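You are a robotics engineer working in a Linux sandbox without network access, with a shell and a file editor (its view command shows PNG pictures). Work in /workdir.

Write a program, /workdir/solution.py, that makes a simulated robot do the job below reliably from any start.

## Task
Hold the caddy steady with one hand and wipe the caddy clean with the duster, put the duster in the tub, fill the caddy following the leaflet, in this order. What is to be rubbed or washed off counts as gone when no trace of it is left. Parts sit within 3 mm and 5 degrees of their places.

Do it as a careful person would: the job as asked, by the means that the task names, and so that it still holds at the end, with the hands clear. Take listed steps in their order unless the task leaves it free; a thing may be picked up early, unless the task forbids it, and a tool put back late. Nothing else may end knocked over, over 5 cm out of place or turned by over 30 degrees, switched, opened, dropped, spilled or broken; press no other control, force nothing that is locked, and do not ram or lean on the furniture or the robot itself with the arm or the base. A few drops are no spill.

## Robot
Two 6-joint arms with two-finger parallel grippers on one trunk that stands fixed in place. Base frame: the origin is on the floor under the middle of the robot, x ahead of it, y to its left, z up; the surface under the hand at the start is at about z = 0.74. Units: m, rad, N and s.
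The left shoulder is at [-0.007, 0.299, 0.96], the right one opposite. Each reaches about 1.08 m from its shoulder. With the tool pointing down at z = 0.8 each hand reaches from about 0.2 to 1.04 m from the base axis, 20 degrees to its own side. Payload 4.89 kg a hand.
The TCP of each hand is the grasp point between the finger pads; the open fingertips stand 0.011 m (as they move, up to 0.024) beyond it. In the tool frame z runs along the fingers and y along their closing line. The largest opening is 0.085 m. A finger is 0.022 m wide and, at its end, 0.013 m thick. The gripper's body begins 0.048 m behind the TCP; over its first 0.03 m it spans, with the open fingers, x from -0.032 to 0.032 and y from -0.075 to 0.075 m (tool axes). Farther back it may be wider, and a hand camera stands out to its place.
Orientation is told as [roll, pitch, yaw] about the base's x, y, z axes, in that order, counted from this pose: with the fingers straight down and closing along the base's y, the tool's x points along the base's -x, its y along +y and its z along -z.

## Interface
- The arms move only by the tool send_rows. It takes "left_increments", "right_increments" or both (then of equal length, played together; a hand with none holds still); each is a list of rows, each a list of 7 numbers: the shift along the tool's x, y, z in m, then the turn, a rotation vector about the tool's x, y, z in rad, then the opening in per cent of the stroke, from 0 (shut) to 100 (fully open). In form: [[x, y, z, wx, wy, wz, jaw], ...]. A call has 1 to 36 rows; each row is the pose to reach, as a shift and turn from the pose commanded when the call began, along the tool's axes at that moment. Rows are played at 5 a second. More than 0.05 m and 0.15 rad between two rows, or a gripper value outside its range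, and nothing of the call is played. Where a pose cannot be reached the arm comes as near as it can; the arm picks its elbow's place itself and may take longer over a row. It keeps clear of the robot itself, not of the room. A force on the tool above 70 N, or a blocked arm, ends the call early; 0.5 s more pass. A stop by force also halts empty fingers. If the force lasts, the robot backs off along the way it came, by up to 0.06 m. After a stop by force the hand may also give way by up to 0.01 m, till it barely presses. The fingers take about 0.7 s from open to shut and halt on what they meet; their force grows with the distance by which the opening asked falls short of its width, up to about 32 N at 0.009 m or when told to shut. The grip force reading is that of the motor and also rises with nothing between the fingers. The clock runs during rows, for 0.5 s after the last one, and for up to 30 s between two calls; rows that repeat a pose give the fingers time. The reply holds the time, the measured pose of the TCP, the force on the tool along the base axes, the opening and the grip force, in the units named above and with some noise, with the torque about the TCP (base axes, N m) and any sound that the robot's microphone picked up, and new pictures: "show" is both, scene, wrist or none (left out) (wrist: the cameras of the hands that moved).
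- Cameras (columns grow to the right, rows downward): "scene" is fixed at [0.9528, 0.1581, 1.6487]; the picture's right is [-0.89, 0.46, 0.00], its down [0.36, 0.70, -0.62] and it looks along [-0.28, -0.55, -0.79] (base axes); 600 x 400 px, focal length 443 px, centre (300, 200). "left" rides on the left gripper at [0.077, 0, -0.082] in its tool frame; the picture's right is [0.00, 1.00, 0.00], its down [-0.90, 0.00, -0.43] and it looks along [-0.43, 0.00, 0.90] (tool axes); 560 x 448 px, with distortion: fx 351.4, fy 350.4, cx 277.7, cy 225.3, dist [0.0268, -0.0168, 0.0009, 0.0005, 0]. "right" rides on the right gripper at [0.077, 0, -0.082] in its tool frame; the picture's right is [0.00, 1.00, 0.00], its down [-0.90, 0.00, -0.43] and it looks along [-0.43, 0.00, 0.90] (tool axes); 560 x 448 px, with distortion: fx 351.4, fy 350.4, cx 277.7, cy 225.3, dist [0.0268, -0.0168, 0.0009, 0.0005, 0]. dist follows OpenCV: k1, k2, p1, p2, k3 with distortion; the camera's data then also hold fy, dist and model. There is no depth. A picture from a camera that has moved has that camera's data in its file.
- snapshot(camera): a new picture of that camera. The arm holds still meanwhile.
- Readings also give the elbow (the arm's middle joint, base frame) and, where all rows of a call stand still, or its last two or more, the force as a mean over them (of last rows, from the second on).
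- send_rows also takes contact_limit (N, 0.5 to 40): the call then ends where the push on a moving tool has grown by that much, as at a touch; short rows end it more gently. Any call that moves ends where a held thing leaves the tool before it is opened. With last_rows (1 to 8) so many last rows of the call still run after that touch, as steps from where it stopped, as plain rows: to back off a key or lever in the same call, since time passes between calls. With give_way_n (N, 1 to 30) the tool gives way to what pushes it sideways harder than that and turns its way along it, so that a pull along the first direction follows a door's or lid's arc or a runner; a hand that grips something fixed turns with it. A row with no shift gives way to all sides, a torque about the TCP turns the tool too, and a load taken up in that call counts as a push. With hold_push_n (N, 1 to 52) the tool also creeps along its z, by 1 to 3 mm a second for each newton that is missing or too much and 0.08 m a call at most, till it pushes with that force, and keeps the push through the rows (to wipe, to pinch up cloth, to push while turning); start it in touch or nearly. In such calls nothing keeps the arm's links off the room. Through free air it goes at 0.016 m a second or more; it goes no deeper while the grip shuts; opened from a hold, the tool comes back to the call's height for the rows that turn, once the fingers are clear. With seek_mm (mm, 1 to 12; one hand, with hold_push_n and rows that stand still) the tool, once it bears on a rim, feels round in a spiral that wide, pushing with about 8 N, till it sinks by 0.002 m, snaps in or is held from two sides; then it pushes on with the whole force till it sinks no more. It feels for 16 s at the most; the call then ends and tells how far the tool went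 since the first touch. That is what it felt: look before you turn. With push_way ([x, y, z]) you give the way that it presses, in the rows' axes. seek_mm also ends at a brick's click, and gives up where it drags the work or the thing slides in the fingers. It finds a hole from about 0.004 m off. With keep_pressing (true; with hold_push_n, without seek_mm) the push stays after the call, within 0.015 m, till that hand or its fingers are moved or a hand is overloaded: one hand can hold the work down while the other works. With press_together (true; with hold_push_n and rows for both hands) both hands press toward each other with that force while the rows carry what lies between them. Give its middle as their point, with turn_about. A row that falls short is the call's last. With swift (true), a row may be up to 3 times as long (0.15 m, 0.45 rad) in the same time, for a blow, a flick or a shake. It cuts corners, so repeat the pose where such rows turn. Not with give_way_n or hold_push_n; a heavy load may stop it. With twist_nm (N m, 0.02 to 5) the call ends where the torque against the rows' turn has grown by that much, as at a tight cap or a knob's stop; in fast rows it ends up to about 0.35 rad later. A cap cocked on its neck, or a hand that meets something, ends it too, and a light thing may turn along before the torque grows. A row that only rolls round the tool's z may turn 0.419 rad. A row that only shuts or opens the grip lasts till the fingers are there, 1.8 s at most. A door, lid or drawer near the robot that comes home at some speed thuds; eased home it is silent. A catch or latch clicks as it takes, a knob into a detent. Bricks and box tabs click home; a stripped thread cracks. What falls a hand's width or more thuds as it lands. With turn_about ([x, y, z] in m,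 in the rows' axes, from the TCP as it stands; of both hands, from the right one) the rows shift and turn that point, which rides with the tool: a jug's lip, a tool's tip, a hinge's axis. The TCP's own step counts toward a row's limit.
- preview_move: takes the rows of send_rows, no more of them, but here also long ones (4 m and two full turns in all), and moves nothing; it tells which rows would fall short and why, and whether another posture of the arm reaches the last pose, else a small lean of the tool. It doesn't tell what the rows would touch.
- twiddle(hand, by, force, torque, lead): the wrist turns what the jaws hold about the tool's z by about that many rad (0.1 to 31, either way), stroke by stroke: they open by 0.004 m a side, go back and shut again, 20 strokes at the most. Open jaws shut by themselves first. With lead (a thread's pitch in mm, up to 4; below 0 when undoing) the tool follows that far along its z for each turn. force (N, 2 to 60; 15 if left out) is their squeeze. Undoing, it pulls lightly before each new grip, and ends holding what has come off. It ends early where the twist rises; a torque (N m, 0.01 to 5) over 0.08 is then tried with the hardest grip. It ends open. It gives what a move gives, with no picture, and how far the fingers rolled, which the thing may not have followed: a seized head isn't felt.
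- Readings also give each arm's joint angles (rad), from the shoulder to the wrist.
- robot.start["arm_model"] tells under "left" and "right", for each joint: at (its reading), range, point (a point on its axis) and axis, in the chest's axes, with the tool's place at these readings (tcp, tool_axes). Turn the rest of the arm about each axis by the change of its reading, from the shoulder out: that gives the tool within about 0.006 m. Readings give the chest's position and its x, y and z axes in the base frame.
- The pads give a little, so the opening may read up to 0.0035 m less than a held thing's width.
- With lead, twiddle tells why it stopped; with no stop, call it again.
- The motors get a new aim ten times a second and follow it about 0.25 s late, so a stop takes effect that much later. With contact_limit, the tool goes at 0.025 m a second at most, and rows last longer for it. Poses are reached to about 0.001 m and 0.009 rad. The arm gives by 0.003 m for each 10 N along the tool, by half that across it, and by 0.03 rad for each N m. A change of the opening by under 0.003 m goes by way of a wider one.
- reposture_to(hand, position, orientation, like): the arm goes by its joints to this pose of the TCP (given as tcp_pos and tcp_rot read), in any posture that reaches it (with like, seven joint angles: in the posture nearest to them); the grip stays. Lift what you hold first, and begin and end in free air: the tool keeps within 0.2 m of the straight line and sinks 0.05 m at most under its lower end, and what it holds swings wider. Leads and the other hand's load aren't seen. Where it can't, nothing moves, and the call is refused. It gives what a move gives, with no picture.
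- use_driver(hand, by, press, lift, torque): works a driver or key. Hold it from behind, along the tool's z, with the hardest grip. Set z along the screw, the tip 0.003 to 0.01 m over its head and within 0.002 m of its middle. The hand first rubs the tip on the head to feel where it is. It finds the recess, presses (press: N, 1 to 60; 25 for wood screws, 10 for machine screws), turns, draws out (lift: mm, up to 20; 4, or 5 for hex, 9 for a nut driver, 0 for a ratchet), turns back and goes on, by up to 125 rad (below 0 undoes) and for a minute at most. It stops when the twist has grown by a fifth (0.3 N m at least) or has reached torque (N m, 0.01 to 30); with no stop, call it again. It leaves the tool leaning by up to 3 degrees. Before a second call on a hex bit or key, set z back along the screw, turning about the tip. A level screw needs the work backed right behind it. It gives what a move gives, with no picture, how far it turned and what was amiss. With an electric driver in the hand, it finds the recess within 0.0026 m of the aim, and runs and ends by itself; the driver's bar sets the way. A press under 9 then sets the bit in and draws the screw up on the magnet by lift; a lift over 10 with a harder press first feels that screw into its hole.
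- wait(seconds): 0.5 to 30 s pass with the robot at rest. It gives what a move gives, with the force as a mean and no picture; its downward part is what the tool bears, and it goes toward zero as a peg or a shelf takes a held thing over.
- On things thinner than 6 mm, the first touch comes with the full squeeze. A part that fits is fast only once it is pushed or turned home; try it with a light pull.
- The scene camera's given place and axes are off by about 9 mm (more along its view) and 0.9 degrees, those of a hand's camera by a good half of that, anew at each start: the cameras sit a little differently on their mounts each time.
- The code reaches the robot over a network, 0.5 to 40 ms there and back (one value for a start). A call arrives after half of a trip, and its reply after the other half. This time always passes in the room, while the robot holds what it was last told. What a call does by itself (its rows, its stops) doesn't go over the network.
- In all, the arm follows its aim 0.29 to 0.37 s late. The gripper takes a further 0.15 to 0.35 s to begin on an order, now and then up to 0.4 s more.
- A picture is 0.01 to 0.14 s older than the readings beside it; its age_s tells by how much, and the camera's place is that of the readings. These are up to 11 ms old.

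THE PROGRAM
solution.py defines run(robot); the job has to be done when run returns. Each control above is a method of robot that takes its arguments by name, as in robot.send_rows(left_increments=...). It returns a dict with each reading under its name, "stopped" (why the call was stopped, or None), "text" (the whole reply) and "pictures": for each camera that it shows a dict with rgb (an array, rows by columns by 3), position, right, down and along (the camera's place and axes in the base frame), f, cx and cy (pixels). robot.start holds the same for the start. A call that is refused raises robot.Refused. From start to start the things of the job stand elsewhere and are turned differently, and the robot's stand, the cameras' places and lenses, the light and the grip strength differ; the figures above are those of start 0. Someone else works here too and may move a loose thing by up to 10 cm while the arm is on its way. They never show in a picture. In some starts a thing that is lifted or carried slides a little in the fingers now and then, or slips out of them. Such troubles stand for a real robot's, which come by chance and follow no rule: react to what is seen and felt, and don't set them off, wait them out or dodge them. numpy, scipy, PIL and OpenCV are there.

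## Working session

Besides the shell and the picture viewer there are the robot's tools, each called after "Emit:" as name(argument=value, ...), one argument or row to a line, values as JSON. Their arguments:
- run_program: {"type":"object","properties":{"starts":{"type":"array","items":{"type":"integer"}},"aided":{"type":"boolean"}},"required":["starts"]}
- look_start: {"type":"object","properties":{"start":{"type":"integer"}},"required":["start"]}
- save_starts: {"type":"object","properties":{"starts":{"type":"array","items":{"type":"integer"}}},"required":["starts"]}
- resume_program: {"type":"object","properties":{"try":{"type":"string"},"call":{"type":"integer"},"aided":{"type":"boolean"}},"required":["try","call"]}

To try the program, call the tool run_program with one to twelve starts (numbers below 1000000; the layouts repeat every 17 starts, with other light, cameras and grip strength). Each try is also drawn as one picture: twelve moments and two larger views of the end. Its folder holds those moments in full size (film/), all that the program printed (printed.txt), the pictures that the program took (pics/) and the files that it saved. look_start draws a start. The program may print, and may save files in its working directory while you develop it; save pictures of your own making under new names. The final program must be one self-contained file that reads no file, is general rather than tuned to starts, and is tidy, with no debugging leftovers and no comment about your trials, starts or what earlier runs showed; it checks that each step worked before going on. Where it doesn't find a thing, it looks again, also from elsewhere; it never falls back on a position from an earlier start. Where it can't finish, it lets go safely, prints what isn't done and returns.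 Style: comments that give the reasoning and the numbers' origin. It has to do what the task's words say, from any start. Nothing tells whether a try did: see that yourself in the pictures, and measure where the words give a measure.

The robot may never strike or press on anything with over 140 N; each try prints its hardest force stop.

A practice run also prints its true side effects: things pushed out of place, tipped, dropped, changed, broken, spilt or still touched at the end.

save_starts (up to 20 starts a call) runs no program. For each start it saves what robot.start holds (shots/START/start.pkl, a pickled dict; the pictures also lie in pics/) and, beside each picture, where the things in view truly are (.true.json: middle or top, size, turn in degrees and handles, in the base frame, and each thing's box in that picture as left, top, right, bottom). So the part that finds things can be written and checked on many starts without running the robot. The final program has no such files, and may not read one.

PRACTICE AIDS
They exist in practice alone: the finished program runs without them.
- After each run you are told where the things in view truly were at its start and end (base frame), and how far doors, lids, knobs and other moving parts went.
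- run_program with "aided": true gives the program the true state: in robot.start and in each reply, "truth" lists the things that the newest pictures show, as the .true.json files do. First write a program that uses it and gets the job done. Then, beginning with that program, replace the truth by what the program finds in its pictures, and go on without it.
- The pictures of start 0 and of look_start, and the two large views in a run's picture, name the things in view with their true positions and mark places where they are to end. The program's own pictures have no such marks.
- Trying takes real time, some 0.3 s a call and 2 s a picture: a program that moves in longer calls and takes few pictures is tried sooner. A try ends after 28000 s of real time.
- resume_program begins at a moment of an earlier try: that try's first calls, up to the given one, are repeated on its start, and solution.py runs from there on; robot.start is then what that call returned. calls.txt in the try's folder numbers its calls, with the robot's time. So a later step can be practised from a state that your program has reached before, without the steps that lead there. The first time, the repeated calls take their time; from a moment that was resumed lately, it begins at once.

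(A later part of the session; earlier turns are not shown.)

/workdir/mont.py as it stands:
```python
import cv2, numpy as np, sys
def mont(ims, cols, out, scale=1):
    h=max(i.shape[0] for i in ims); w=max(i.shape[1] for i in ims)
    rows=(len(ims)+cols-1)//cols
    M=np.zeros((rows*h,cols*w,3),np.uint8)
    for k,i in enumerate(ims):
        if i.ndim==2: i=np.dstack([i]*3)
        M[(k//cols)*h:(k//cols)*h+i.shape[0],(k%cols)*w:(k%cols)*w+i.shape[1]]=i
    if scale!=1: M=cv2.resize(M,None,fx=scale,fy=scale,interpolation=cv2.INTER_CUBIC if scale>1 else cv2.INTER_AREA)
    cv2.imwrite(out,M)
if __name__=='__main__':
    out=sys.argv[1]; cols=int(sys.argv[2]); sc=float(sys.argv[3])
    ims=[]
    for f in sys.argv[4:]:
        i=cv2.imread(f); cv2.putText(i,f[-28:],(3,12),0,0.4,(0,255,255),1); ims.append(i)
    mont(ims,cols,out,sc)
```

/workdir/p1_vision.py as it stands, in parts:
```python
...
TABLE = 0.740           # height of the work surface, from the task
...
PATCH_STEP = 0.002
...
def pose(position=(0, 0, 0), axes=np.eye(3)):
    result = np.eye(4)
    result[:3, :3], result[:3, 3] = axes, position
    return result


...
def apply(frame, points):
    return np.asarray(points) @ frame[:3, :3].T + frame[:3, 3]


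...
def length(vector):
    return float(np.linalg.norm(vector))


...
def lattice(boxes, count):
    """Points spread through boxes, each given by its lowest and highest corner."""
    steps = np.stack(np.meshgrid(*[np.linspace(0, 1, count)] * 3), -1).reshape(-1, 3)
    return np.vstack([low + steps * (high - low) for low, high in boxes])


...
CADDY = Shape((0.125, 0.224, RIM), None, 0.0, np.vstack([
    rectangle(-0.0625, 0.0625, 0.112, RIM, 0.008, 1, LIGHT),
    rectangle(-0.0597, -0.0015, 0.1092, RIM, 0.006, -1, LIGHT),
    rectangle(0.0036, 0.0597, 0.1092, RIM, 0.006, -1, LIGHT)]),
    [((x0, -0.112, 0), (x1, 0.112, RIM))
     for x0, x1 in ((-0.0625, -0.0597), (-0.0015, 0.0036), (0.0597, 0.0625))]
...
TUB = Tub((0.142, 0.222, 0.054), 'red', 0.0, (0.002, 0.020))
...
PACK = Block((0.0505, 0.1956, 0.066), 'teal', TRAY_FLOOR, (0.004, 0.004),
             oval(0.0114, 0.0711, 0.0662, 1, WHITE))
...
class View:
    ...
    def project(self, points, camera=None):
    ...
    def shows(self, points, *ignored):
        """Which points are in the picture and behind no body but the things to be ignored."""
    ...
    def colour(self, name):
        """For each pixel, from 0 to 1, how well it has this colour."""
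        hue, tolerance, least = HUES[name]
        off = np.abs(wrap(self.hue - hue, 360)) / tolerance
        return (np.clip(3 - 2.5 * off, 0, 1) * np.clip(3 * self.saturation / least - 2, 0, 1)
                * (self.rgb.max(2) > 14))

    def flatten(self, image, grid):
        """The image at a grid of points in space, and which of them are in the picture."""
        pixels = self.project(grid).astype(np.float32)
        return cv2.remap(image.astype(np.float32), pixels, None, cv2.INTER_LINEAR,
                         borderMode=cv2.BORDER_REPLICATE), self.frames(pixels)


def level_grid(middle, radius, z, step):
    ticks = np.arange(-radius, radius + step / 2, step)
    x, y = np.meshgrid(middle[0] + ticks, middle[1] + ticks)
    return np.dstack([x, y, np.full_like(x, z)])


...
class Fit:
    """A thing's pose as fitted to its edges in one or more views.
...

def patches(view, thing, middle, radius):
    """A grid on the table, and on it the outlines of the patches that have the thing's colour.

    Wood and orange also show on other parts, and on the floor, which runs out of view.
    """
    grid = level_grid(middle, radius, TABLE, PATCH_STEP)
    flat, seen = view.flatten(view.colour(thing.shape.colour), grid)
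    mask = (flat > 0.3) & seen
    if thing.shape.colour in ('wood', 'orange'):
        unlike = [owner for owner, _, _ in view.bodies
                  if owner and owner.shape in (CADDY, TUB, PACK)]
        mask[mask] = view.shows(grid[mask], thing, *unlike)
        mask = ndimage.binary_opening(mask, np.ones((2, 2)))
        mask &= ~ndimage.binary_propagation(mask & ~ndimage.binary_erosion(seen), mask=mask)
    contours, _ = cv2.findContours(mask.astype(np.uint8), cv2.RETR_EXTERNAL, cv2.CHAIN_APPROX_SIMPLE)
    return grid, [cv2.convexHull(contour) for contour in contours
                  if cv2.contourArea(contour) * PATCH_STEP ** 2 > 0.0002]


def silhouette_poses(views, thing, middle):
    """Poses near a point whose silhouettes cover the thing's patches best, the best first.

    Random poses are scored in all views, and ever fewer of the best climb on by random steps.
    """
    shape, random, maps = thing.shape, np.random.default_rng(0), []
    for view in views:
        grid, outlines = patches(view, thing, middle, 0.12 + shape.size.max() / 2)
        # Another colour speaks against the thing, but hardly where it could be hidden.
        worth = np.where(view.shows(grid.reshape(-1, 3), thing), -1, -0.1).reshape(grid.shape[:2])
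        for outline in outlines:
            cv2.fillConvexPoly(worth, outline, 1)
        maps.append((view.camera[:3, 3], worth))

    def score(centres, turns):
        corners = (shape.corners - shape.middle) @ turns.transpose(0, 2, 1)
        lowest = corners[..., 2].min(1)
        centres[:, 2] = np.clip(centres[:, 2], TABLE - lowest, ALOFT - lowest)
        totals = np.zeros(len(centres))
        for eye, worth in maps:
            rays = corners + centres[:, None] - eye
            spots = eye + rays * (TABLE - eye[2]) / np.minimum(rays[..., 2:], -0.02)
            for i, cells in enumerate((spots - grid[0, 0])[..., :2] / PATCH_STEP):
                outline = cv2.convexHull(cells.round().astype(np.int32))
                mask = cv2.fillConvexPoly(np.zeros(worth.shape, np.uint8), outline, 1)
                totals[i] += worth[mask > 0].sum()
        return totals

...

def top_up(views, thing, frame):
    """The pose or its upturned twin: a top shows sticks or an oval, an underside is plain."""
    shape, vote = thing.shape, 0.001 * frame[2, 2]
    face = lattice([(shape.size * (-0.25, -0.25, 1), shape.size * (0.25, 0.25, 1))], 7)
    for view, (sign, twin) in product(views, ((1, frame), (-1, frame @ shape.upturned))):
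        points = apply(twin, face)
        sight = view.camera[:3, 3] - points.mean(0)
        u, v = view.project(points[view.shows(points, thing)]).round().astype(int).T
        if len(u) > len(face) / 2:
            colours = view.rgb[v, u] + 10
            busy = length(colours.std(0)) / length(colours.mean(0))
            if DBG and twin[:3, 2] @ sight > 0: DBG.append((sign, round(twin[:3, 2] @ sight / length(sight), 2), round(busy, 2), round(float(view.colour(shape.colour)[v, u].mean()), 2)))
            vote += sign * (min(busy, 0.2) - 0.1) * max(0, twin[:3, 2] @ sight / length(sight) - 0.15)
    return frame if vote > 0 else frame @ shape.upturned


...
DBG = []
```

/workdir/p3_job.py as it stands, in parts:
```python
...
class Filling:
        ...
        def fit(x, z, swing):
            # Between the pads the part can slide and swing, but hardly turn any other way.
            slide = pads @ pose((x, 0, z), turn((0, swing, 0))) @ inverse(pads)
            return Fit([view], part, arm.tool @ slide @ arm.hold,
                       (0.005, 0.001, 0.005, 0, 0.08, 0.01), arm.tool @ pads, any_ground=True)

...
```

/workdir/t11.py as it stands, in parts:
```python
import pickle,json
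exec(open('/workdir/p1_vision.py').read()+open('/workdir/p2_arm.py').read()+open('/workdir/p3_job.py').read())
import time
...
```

```bash
cd /workdir && python3 - <<'EOF'
s=open('p1_vision.py').read()
i=s.index('def patches('); j=s.index('    def score(centres')
s=s[:i]+'''def patches(view, thing, middle, radius):
    """A grid on the table, a mask of the thing's colour on it, and its whole patches' outlines.

    Wood and orange also show on other parts, and on the floor, which runs out of view.
    """
    grid = level_grid(middle, radius, TABLE, PATCH_STEP)
    flat, seen = view.flatten(view.colour(thing.shape.colour), grid)
    mask = whole = (flat > 0.3) & seen
    if thing.shape.colour in ('wood', 'orange'):
        unlike = [owner for owner, _, _ in view.bodies
                  if owner and owner.shape in (CADDY, TUB, PACK)]
        mask[mask] = view.shows(grid[mask], thing, *unlike)
        mask = ndimage.binary_opening(mask, np.ones((2, 2)))
        whole = mask & ~ndimage.binary_propagation(mask & ~ndimage.binary_erosion(seen), mask=mask)
    contours, _ = cv2.findContours(whole.astype(np.uint8), cv2.RETR_EXTERNAL, cv2.CHAIN_APPROX_NONE)
    return grid, mask, [cv2.convexHull(contour) for contour in contours
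                        if cv2.contourArea(contour) * PATCH_STEP ** 2 > 0.0002]


def silhouette_poses(views, thing, middle):
    """Poses near a point whose silhouettes cover the thing's patches best, the best first.

    Random poses are scored in all views, and ever fewer of the best climb on by random steps.
    """
    shape, random, maps = thing.shape, np.random.default_rng(0), []
    for view in views:
        grid, mask, outlines = patches(view, thing, middle, 0.12 + shape.size.max() / 2)
        # Another colour speaks against the thing, but hardly where the thing could be hidden.
        open_ground = view.shows(grid.reshape(-1, 3), thing).reshape(mask.shape)
        worth = np.where(mask, 0.2, np.where(open_ground, -1, -0.1))
        for outline in outlines:
            cv2.fillConvexPoly(worth, outline, 1)
        maps.append((view.camera[:3, 3], worth))

'''+s[j:]
i=s.index('def top_up(')
s=s[:i]+'''def sticks_show(views, pot, frame):
    """Above 0 if the top of a pot at this pose shows sticks, below 0 if it is plain.

    The colour varies by over a quarter among sticks, and by an eighth at most on an underside.
    """
    size, vote = pot.shape.size, 0.0
    points = apply(frame, lattice([(size * (-0.25, -0.25, 1), size * (0.25, 0.25, 1))], 7))
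    for view in views:
        sight = view.camera[:3, 3] - points.mean(0)
        u, v = view.project(points[view.shows(points, pot)]).round().astype(int).T
        if len(u) > len(points) / 2:
            colours = view.rgb[v, u] + 10
            variation = min(length(colours.std(0)) / length(colours.mean(0)), 0.3)
            vote += (variation - 0.2) * max(0, frame[:3, 2] @ sight / length(sight) - 0.1)
    return vote


def any_attitude(views, thing, middle):
    """The best fit of a thing that may stand, lean or lie, though not on its head."""
    shape, fits = thing.shape, []
    for found in silhouette_poses(views, thing, middle)[::3]:
        twins = [frame for frame in (found, found @ shape.upturned) if frame[2, 2] > -0.5]
        if shape.is_round:
            twins = [max(twins, key=partial(sticks_show, views, thing))]
        for frame in twins:
            for reach in (6, 10):
                fits.append(Fit(views, thing, frame, (0.005,) * 3 + (0.1,) * 3,
                                frame @ pose(shape.middle), reach, any_ground=True))
                frame = fits[-1].pose
    return max(fits, key=lambda fit: np.mean(fit.supports), default=None)
'''
open('p1_vision.py','w').write(s)
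s=open('f3.py').read()
import re
s=re.sub(r"    DBG\[:\]=.*\n","    D=np.round([sticks_show(vs,th,P) for P in (f.pose,f.pose@th.shape.upturned)],3) if th.shape.is_round else ''\n",s)
open('f3.py','w').write(s)
EOF
OMP_NUM_THREADS=1 python3 f3.py 'range(46)' | sort -n | sed 's/sil \[[^]]*\] [0-9]* //'
```

```text
0 divider 3 fit [-2  0  1] 88 true 90 [1. 1. 1.] 0.3 4.2s 
1 divider 3 fit [-1 -1  1] 91 true 90 [1. 1. 1.] 0.4 4.1s 
2 tissue pack 3 fit [-1  0  0] 31 true 31 [0.97 1.   0.94] 0.1 5.9s 
3 lid 3 fit [ 0 -1  0] 0 true 0 [0.92 0.99 0.98] 0.1 6.4s 
6 divider 3 fit [0 0 0] 80 true 100 [1.   1.   0.97] 0.2 4.0s 
7 divider 3 fit [0 0 1] 90 true 90 [1. 1. 1.] 0.2 4.2s 
8 tissue pack 3 fit [1 1 1] 28 true 28 [0.44 0.7  1.  ] 0.2 5.6s 
9 purple pot 3 fit [ 0  0 -4] 0 true 0 [0.97 0.9  0.78] 0.2 3.7s [0.229 0.   ]
10 green pot 3 fit [4 1 0] 91 true 90 [0.94 0.7  0.93] 0.2 3.5s [ 0.    -0.037]
11 divider 3 fit [0 0 1] 90 true 90 [1. 1. 1.] 0.7 4.5s 
12 lid 3 fit [0 0 0] 2 true 2 [0.99 0.94 0.98] 0.1 7.2s 
13 purple pot 3 fit [ 1  1 -4] 0 true 0 [0.8  0.94 0.87] 0.2 4.7s [0.221 0.   ]
14 green pot 3 fit [ 1  0 -4] 0 true 0 [0.97 0.93 0.91] 0.2 4.2s [0.23 0.  ]
16 divider 3 fit [ 0 -1  0] 90 true 90 [0.98 1.   1.  ] 0.3 4.8s 
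18 green pot 2 fit [-4  3  1] 93 true 90 [0.95 0.9 ] 0.4 2.8s [ 0.    -0.016]
19 divider 3 fit [  1 -17  42] 48 true 90 [0.3  0.45 0.48] 0.6 4.1s 
20 tissue pack 3 fit [1 1 0] 0 true 0 [0.98 0.8  0.81] 0.1 9.7s 
21 green pot 3 fit [-3 -2  0] 91 true 90 [0.92 0.92 0.86] 0.2 4.6s [ 0.    -0.024]
22 divider 3 fit [1 1 0] 24 true 156 [0.99 1.   1.  ] 0.5 5.1s 
23 tissue pack 2 fit [1 0 0] 27 true 27 [1.   0.82] 0.2 5.7s 
25 tissue pack 3 fit [ 1 -1  0] 29 true 29 [0.96 0.85 0.94] 0.1 7.9s 
26 lid 3 fit [ 1 -1  0] 0 true 0 [0.9  0.99 0.91] 0.1 8.3s 
27 purple pot 3 fit [ 0 -1 -4] 0 true 0 [0.98 0.84 0.98] 0.2 4.8s [0.205 0.   ]
28 orange pot 3 fit [ 0  0 -4] 0 true 0 [0.98 0.94 0.98] 0.2 4.9s [0.206 0.   ]
29 green pot 3 fit [ 0  0 -4] 0 true 0 [0.99 0.98 0.91] 0.2 4.3s [0.226 0.   ]
30 divider 3 fit [ 0 -1  1] 90 true 90 [1. 1. 1.] 0.3 5.9s 
31 tissue pack 3 fit [ 1 -1  1] 0 true 0 [0.95 0.74 0.91] 0.2 7.1s 
32 orange pot 3 fit [ 1 -2 -4] 18 true 18 [0.93 0.82 0.92] 0.2 4.8s [0.224 0.   ]
34 tissue pack 2 fit [ 3 -1  0] 28 true 27 [0.92 0.24] 0.2 6.1s 
36 lid 3 fit [ 0  0 -1] 8 true 8 [0.85 0.83 1.  ] 0.1 8.2s 
37 purple pot 3 fit [4 0 0] 90 true 90 [0.93 0.69 0.95] 0.2 5.4s [ 0.    -0.039]
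38 orange pot 3 fit [ 1  5 -4] 5 true 0 [0.41 0.65 0.56] 0.2 4.4s [0.215 0.   ]
39 green pot 3 fit [-2 -4 -1] 90 true 90 [0.77 0.93 0.84] 0.3 4.7s [ 0.017 -0.033]
40 divider 3 fit [0 1 3] 90 true 90 [1.  0.9 0.9] 0.3 5.4s 
41 divider 2 fit [0 0 1] 91 true 90 [0.92 0.99] 0.8 3.4s 
42 tissue pack 3 fit [0 0 0] 0 true 0 [0.95 0.85 0.79] 0.1 7.5s 
43 lid 3 fit [1 0 0] 0 true 0 [0.84 0.95 0.72] 0.1 7.6s 
```

```bash
cd /workdir && cat t11.py; grep -h "check" runs/01[345]_start*/log.txt | awk '{n=$2; if($3=="pack"||$3=="pot") n=n $3; print n, $(NF-3), $(NF-2), $(NF-1)}' | sort -k1,1 -k2,2n | awk '{a[$1]=a[$1]" "$2"/"$3"/"$4; c[$1]++} END{for(k in a) print k, c[k], substr(a[k],1,110)}'
```

```text
import pickle,json
exec(open('/workdir/p1_vision.py').read()+open('/workdir/p2_arm.py').read()+open('/workdir/p3_job.py').read())
import time
def world(s):
    class R: start=pickle.load(open(f'/workdir/shots/{s}/start.pkl','rb'))
    T=json.load(open(f'/workdir/shots/{s}/pics/000_scene.true.json'))['things']
    room=Room(R); ds=iter(room.dividers[::-1])
    M={'caddy':room.caddy,'tissue pack':room.pack,'slotted lid':room.lid,'toothpick pot':room.pots[0],'stirrer pot':room.pots[1],'sugar pot':room.pots[2]}
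    for t in T:
        if t['name']=='duster': room.duster.pose=pose([*t['centre'][:2],TABLE]); continue
        if t['name']=='duster tub': room.tub.pose=upright(*t['top'][:2],TABLE,np.radians(t['yaw']+90)); continue
        th=next(ds) if t['name']=='pocket divider' else M.get(t['name'])
        if th: th.pose=upright(*t['centre'][:2],t['foot_top_z'][0],np.radians(t['yaw']+90))
    return room
if __name__=='__main__':
  for s in range(17):
    room=world(s); dus=room.duster.pose[:3,3]
    F=Filling(room); W=Wiping(room); out=[]; t0=time.time()
    for p in room.parts:
        if p.pose is None: out.append('-'); continue
        try:
            arm,grip,flip=F.plan(p); out.append(f"{arm.name[0]}{np.degrees(np.arccos(-grip[2,2])):.0f}/{1000*(p.shape.height-apply(grip,UP*fingertip(p.width))[2]):.0f}"+('f' if abs(yaw_of(flip))>.1 else ''))
        except Setback: out.append('FAIL')
        p.pose=room.caddy.pose@p.goal
    L,Rr=room.arms
    hs=[round(Rr.posture(room.caddy.pose@tips_at((MIDDLE_WALL,0.006,RIM-.027),attitude(np.pi/2,l),0.005)@pose((0,0,-b)))[0],3) for l in (.45,.75) for b in (0,.085)]
    ln=lambda t: None if t is None else round(np.degrees(np.arccos(min(1,-t[2,2]))))
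    print(s,out,'hold',hs,'pinch',ln(L.leaning(dus,.06)),ln(Rr.leaning(dus,.06)),'tub',ln(W.over_tub(L)),ln(W.over_tub(Rr)),'%.1fs'%(time.time()-t0))
divider 94  0.5/0.65/1.0 0.5/0.65/1.0 0.61/0.26/1.0 0.72/0.26/1.0 0.72/0.26/1.0 0.72/0.26/1.0 0.72/0.26/1.0 0.72/0.28/1.0
purplepot 13  0.86/0.92/0.99 0.86/1.0/0.95 0.86/1.0/0.97 0.89/0.93/0.99 0.9/1.0/0.97 0.92/0.92/0.99 0.93/0.92/0.98 0.93/0.9
orangepot 13  0.81/0.98/0.92 0.83/0.92/0.84 0.85/0.89/0.9 0.85/0.92/0.82 0.85/0.95/0.82 0.86/0.98/0.86 0.87/0.9/0.74 0.87/0
lid 12  0.81/1.0/1.0 0.83/0.98/1.0 0.88/0.99/1.0 0.9/0.92/1.0 0.91/0.95/1.0 0.95/0.95/1.0 0.95/0.95/1.0 0.97/1.0/1.0 
greenpot 10  0.53/0.95/0.49 0.84/0.94/1.0 0.87/0.93/1.0 0.9/0.89/1.0 0.93/1.0/1.0 0.94/0.9/1.0 0.94/0.91/1.0 0.94/0.93/1.0
tissuepack 13  0.35/0.61/0.91 0.92/0.54/0.93 0.92/1.0/0.96 0.93/0.64/1.0 0.94/0.67/1.0 0.95/0.68/0.89 0.95/0.68/0.91 0.96/0.
```

```bash
cd /workdir && grep -H "check" runs/01[345]_start*/log.txt | awk '$(NF-3)<0.7' | cut -c1-140; python3 t11.py > my/plan_old.txt; cut -c1-100 my/plan_old.txt
```

```text
runs/013_start16/log.txt:   check divider [ 0. -0.  0.] [ 0.  0. -0.] 0.5 0.65 1.0 0.64
runs/013_start16/log.txt:   check divider [ 0.   0.  -0.5] [0. 0. 0.] 0.5 0.65 1.0 0.63
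runs/014_start13/log.txt:   check green pot [ 0.3  0.1 -0. ] [0. 0. 0.] 0.53 0.95 0.49 0.14
runs/014_start5/log.txt:   check divider [-0.  -0.   2.7] [ 0.  0. -0.] 0.61 0.26 1.0 3.74
runs/015_start4/log.txt:   check tissue pack [ 2.3  6.3 -0. ] -2.1 0.35 0.61 0.91 0.2
0 ['r0/16', 'r0/16', 'r0/16', 'r0/11', 'r0/15', 'r0/15', 'r0/15'] hold [0.467, 0.458, 0.425, 0.395] 
1 ['r14/16', 'l22/16', 'l0/16', 'l0/11', 'r4/15', 'l2/15', 'l24/15'] hold [0.772, 0.76, 0.737, 0.708
2 ['r12/16', 'l20/16', 'l0/16', 'l0/11', 'r2/15', 'l0/15', 'l22/15'] hold [0.763, 0.742, 0.719, 0.67
3 ['r14/16', 'l20/16', 'l0/16', 'l0/11', 'r4/15', 'l2/15', 'l20/15'] hold [0.786, 0.77, 0.747, 0.712
4 ['r12/16', 'l20/16', 'l0/16', 'l0/11', 'r4/15', 'l0/15', 'l22/15'] hold [0.795, 0.785, 0.763, 0.73
5 ['r12/16', 'l20/16', 'l0/16', 'l0/11', 'r2/15', 'l0/15', 'l22/15'] hold [0.765, 0.743, 0.721, 0.67
6 ['r18/16', 'l20/16', 'l0/16', 'l0/11', 'r8/15', 'l0/15', 'l22/15'] hold [0.816, 0.806, 0.783, 0.75
7 ['r12/16', 'l20/16f', 'l0/16', 'l0/11', 'r2/15', 'l0/15', 'r18/15'] hold [0.79, 0.787, 0.766, 0.75
8 ['r14/16', 'l20/16', 'l0/16', 'l0/11', 'r6/15', 'l0/15', 'l22/15'] hold [0.807, 0.797, 0.774, 0.74
9 ['r0/16', 'r0/16', 'r0/16', 'r0/11', 'r0/15', 'r0/15', 'r0/15'] hold [0.455, 0.442, 0.409, 0.371] 
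10 ['r14/16', 'l22/16', 'l0/16', 'l0/11', 'r4/15', 'l2/15', 'l24/15'] hold [0.782, 0.767, 0.744, 0.7
11 ['r12/16', 'l20/16', 'l0/16', 'l0/11', 'r2/15', 'l0/15', 'l22/15'] hold [0.763, 0.739, 0.717, 0.6
12 ['r12/16', 'l20/16f', 'l0/16', 'l0/11', 'r4/15', 'l0/15', 'r18/15'] hold [0.806, 0.805, 0.785, 0.
13 ['r12/16', 'l20/16', 'l0/16', 'l0/11', 'r2/15', 'l0/15', 'l22/15'] hold [0.758, 0.736, 0.714, 0.6
14 ['r12/16', 'l20/16', 'l0/16', 'l0/11', 'r2/15', 'l0/15', 'l22/15'] hold [0.752, 0.734, 0.711, 0.6
15 ['r16/16', 'l22/16', 'l0/16', 'l0/11', 'r6/15', 'l2/15', 'l22/15'] hold [0.757, 0.736, 0.713, 0.6
16 ['r0/16', 'r0/16', 'r0/16', 'r0/11', 'r0/15', 'r0/15', 'r0/15'] hold [0.43, 0.414, 0.38, 0.334] p
```

```bash
cd /workdir && grep -B8 "check green" runs/014_start13/log.txt | cut -c1-200 | tail -9; grep -B4 "check divider" runs/014_start5/log.txt | cut -c1-200 | tail -4; n=$(grep -B2 "check green" runs/014_start13/log.txt | grep -o "v[0-9]*" | tail -1 | tr -d v); python3 lv.py 14:13 "[$n]" 1 1.6
```

```text
[ 536.7 1885s c247]   fit v56 fit green pot (707.9 336.7 834.7 | -0.1 -0.5 -11.1) d (-0.3 -0.4 0.9 | -0.1 -0.6 0.2) sup 0.86 sh 0.84 col 0.10 w 0.43 sp 0.41
[ 536.7 1885s c247]   fit v56 caddy_stayed caddy (724.9 258.2 740.0 | 0.0 0.0 -11.1) d (-0.0 -0.3 0.0 | 0.0 0.0 0.1) sup 0.96 sh 0.26 col 1.00 w 0.96 sp 0.12
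[ 536.7 1885s c247]   hold (28.4 -0.3 94.1 | 180.0 -21.4 179.4) True
[ 540.1 1889s c249]   feel False err [-0.3  0.8  0.5] F [-0.9, -0.2, -0.2]
[ 544.1 1894s c250]   feel False err [-0.6 -1.  -0.1] F [0.5, 0.9, -0.2]
[ 545.3 1895s c251]   grip 0.057999999999999996 0.0574 0.1
[ 549.4 1902s c254]   fit v57 caddy_stayed caddy (725.6 258.5 740.0 | 0.0 0.0 -11.2) d (0.6 0.5 0.0 | 0.0 0.0 -0.1) sup 1.00 sh 0.34 col 1.00 w 1.00 sp 0.13
[ 549.4 1902s c254]   fit v57 examine green pot (710.4 337.3 743.5 | 0.0 0.0 -11.2) d (0.3 0.1 0.0 | 0.0 0.0 0.0) sup 0.53 sh 0.95 col 0.49 w 0.47 sp 0.14
   check green pot [ 0.3  0.1 -0. ] [0. 0. 0.] 0.53 0.95 0.49 0.14
[ 392.1 1814s c180]   press (-30.6 -37.1 79.7 | -0.0 0.1 0.1) w 0.0 F [-1.3, 1.0, 2.3] [0.2, 0.3, 0.4]
[ 395.6 1820s c183]   fit v38 caddy_stayed caddy (726.7 269.8 740.0 | 0.0 0.0 -11.4) d (0.0 -0.0 0.0 | 0.0 0.0 0.0) sup 0.94 sh 0.91 col 1.00 w 0.94 sp 0.06
[ 395.6 1820s c183]   fit v38 examine divider (689.4 239.6 746.4 | 0.0 0.0 78.6) d (-0.0 0.0 2.9 | 0.0 0.0 -0.0) sup 0.72 sh 0.26 col 1.00 w 0.72 sp 3.70
   check divider [-0.  -0.   2.9] [ 0.  0. -0.] 0.72 0.26 1.0 3.7
```

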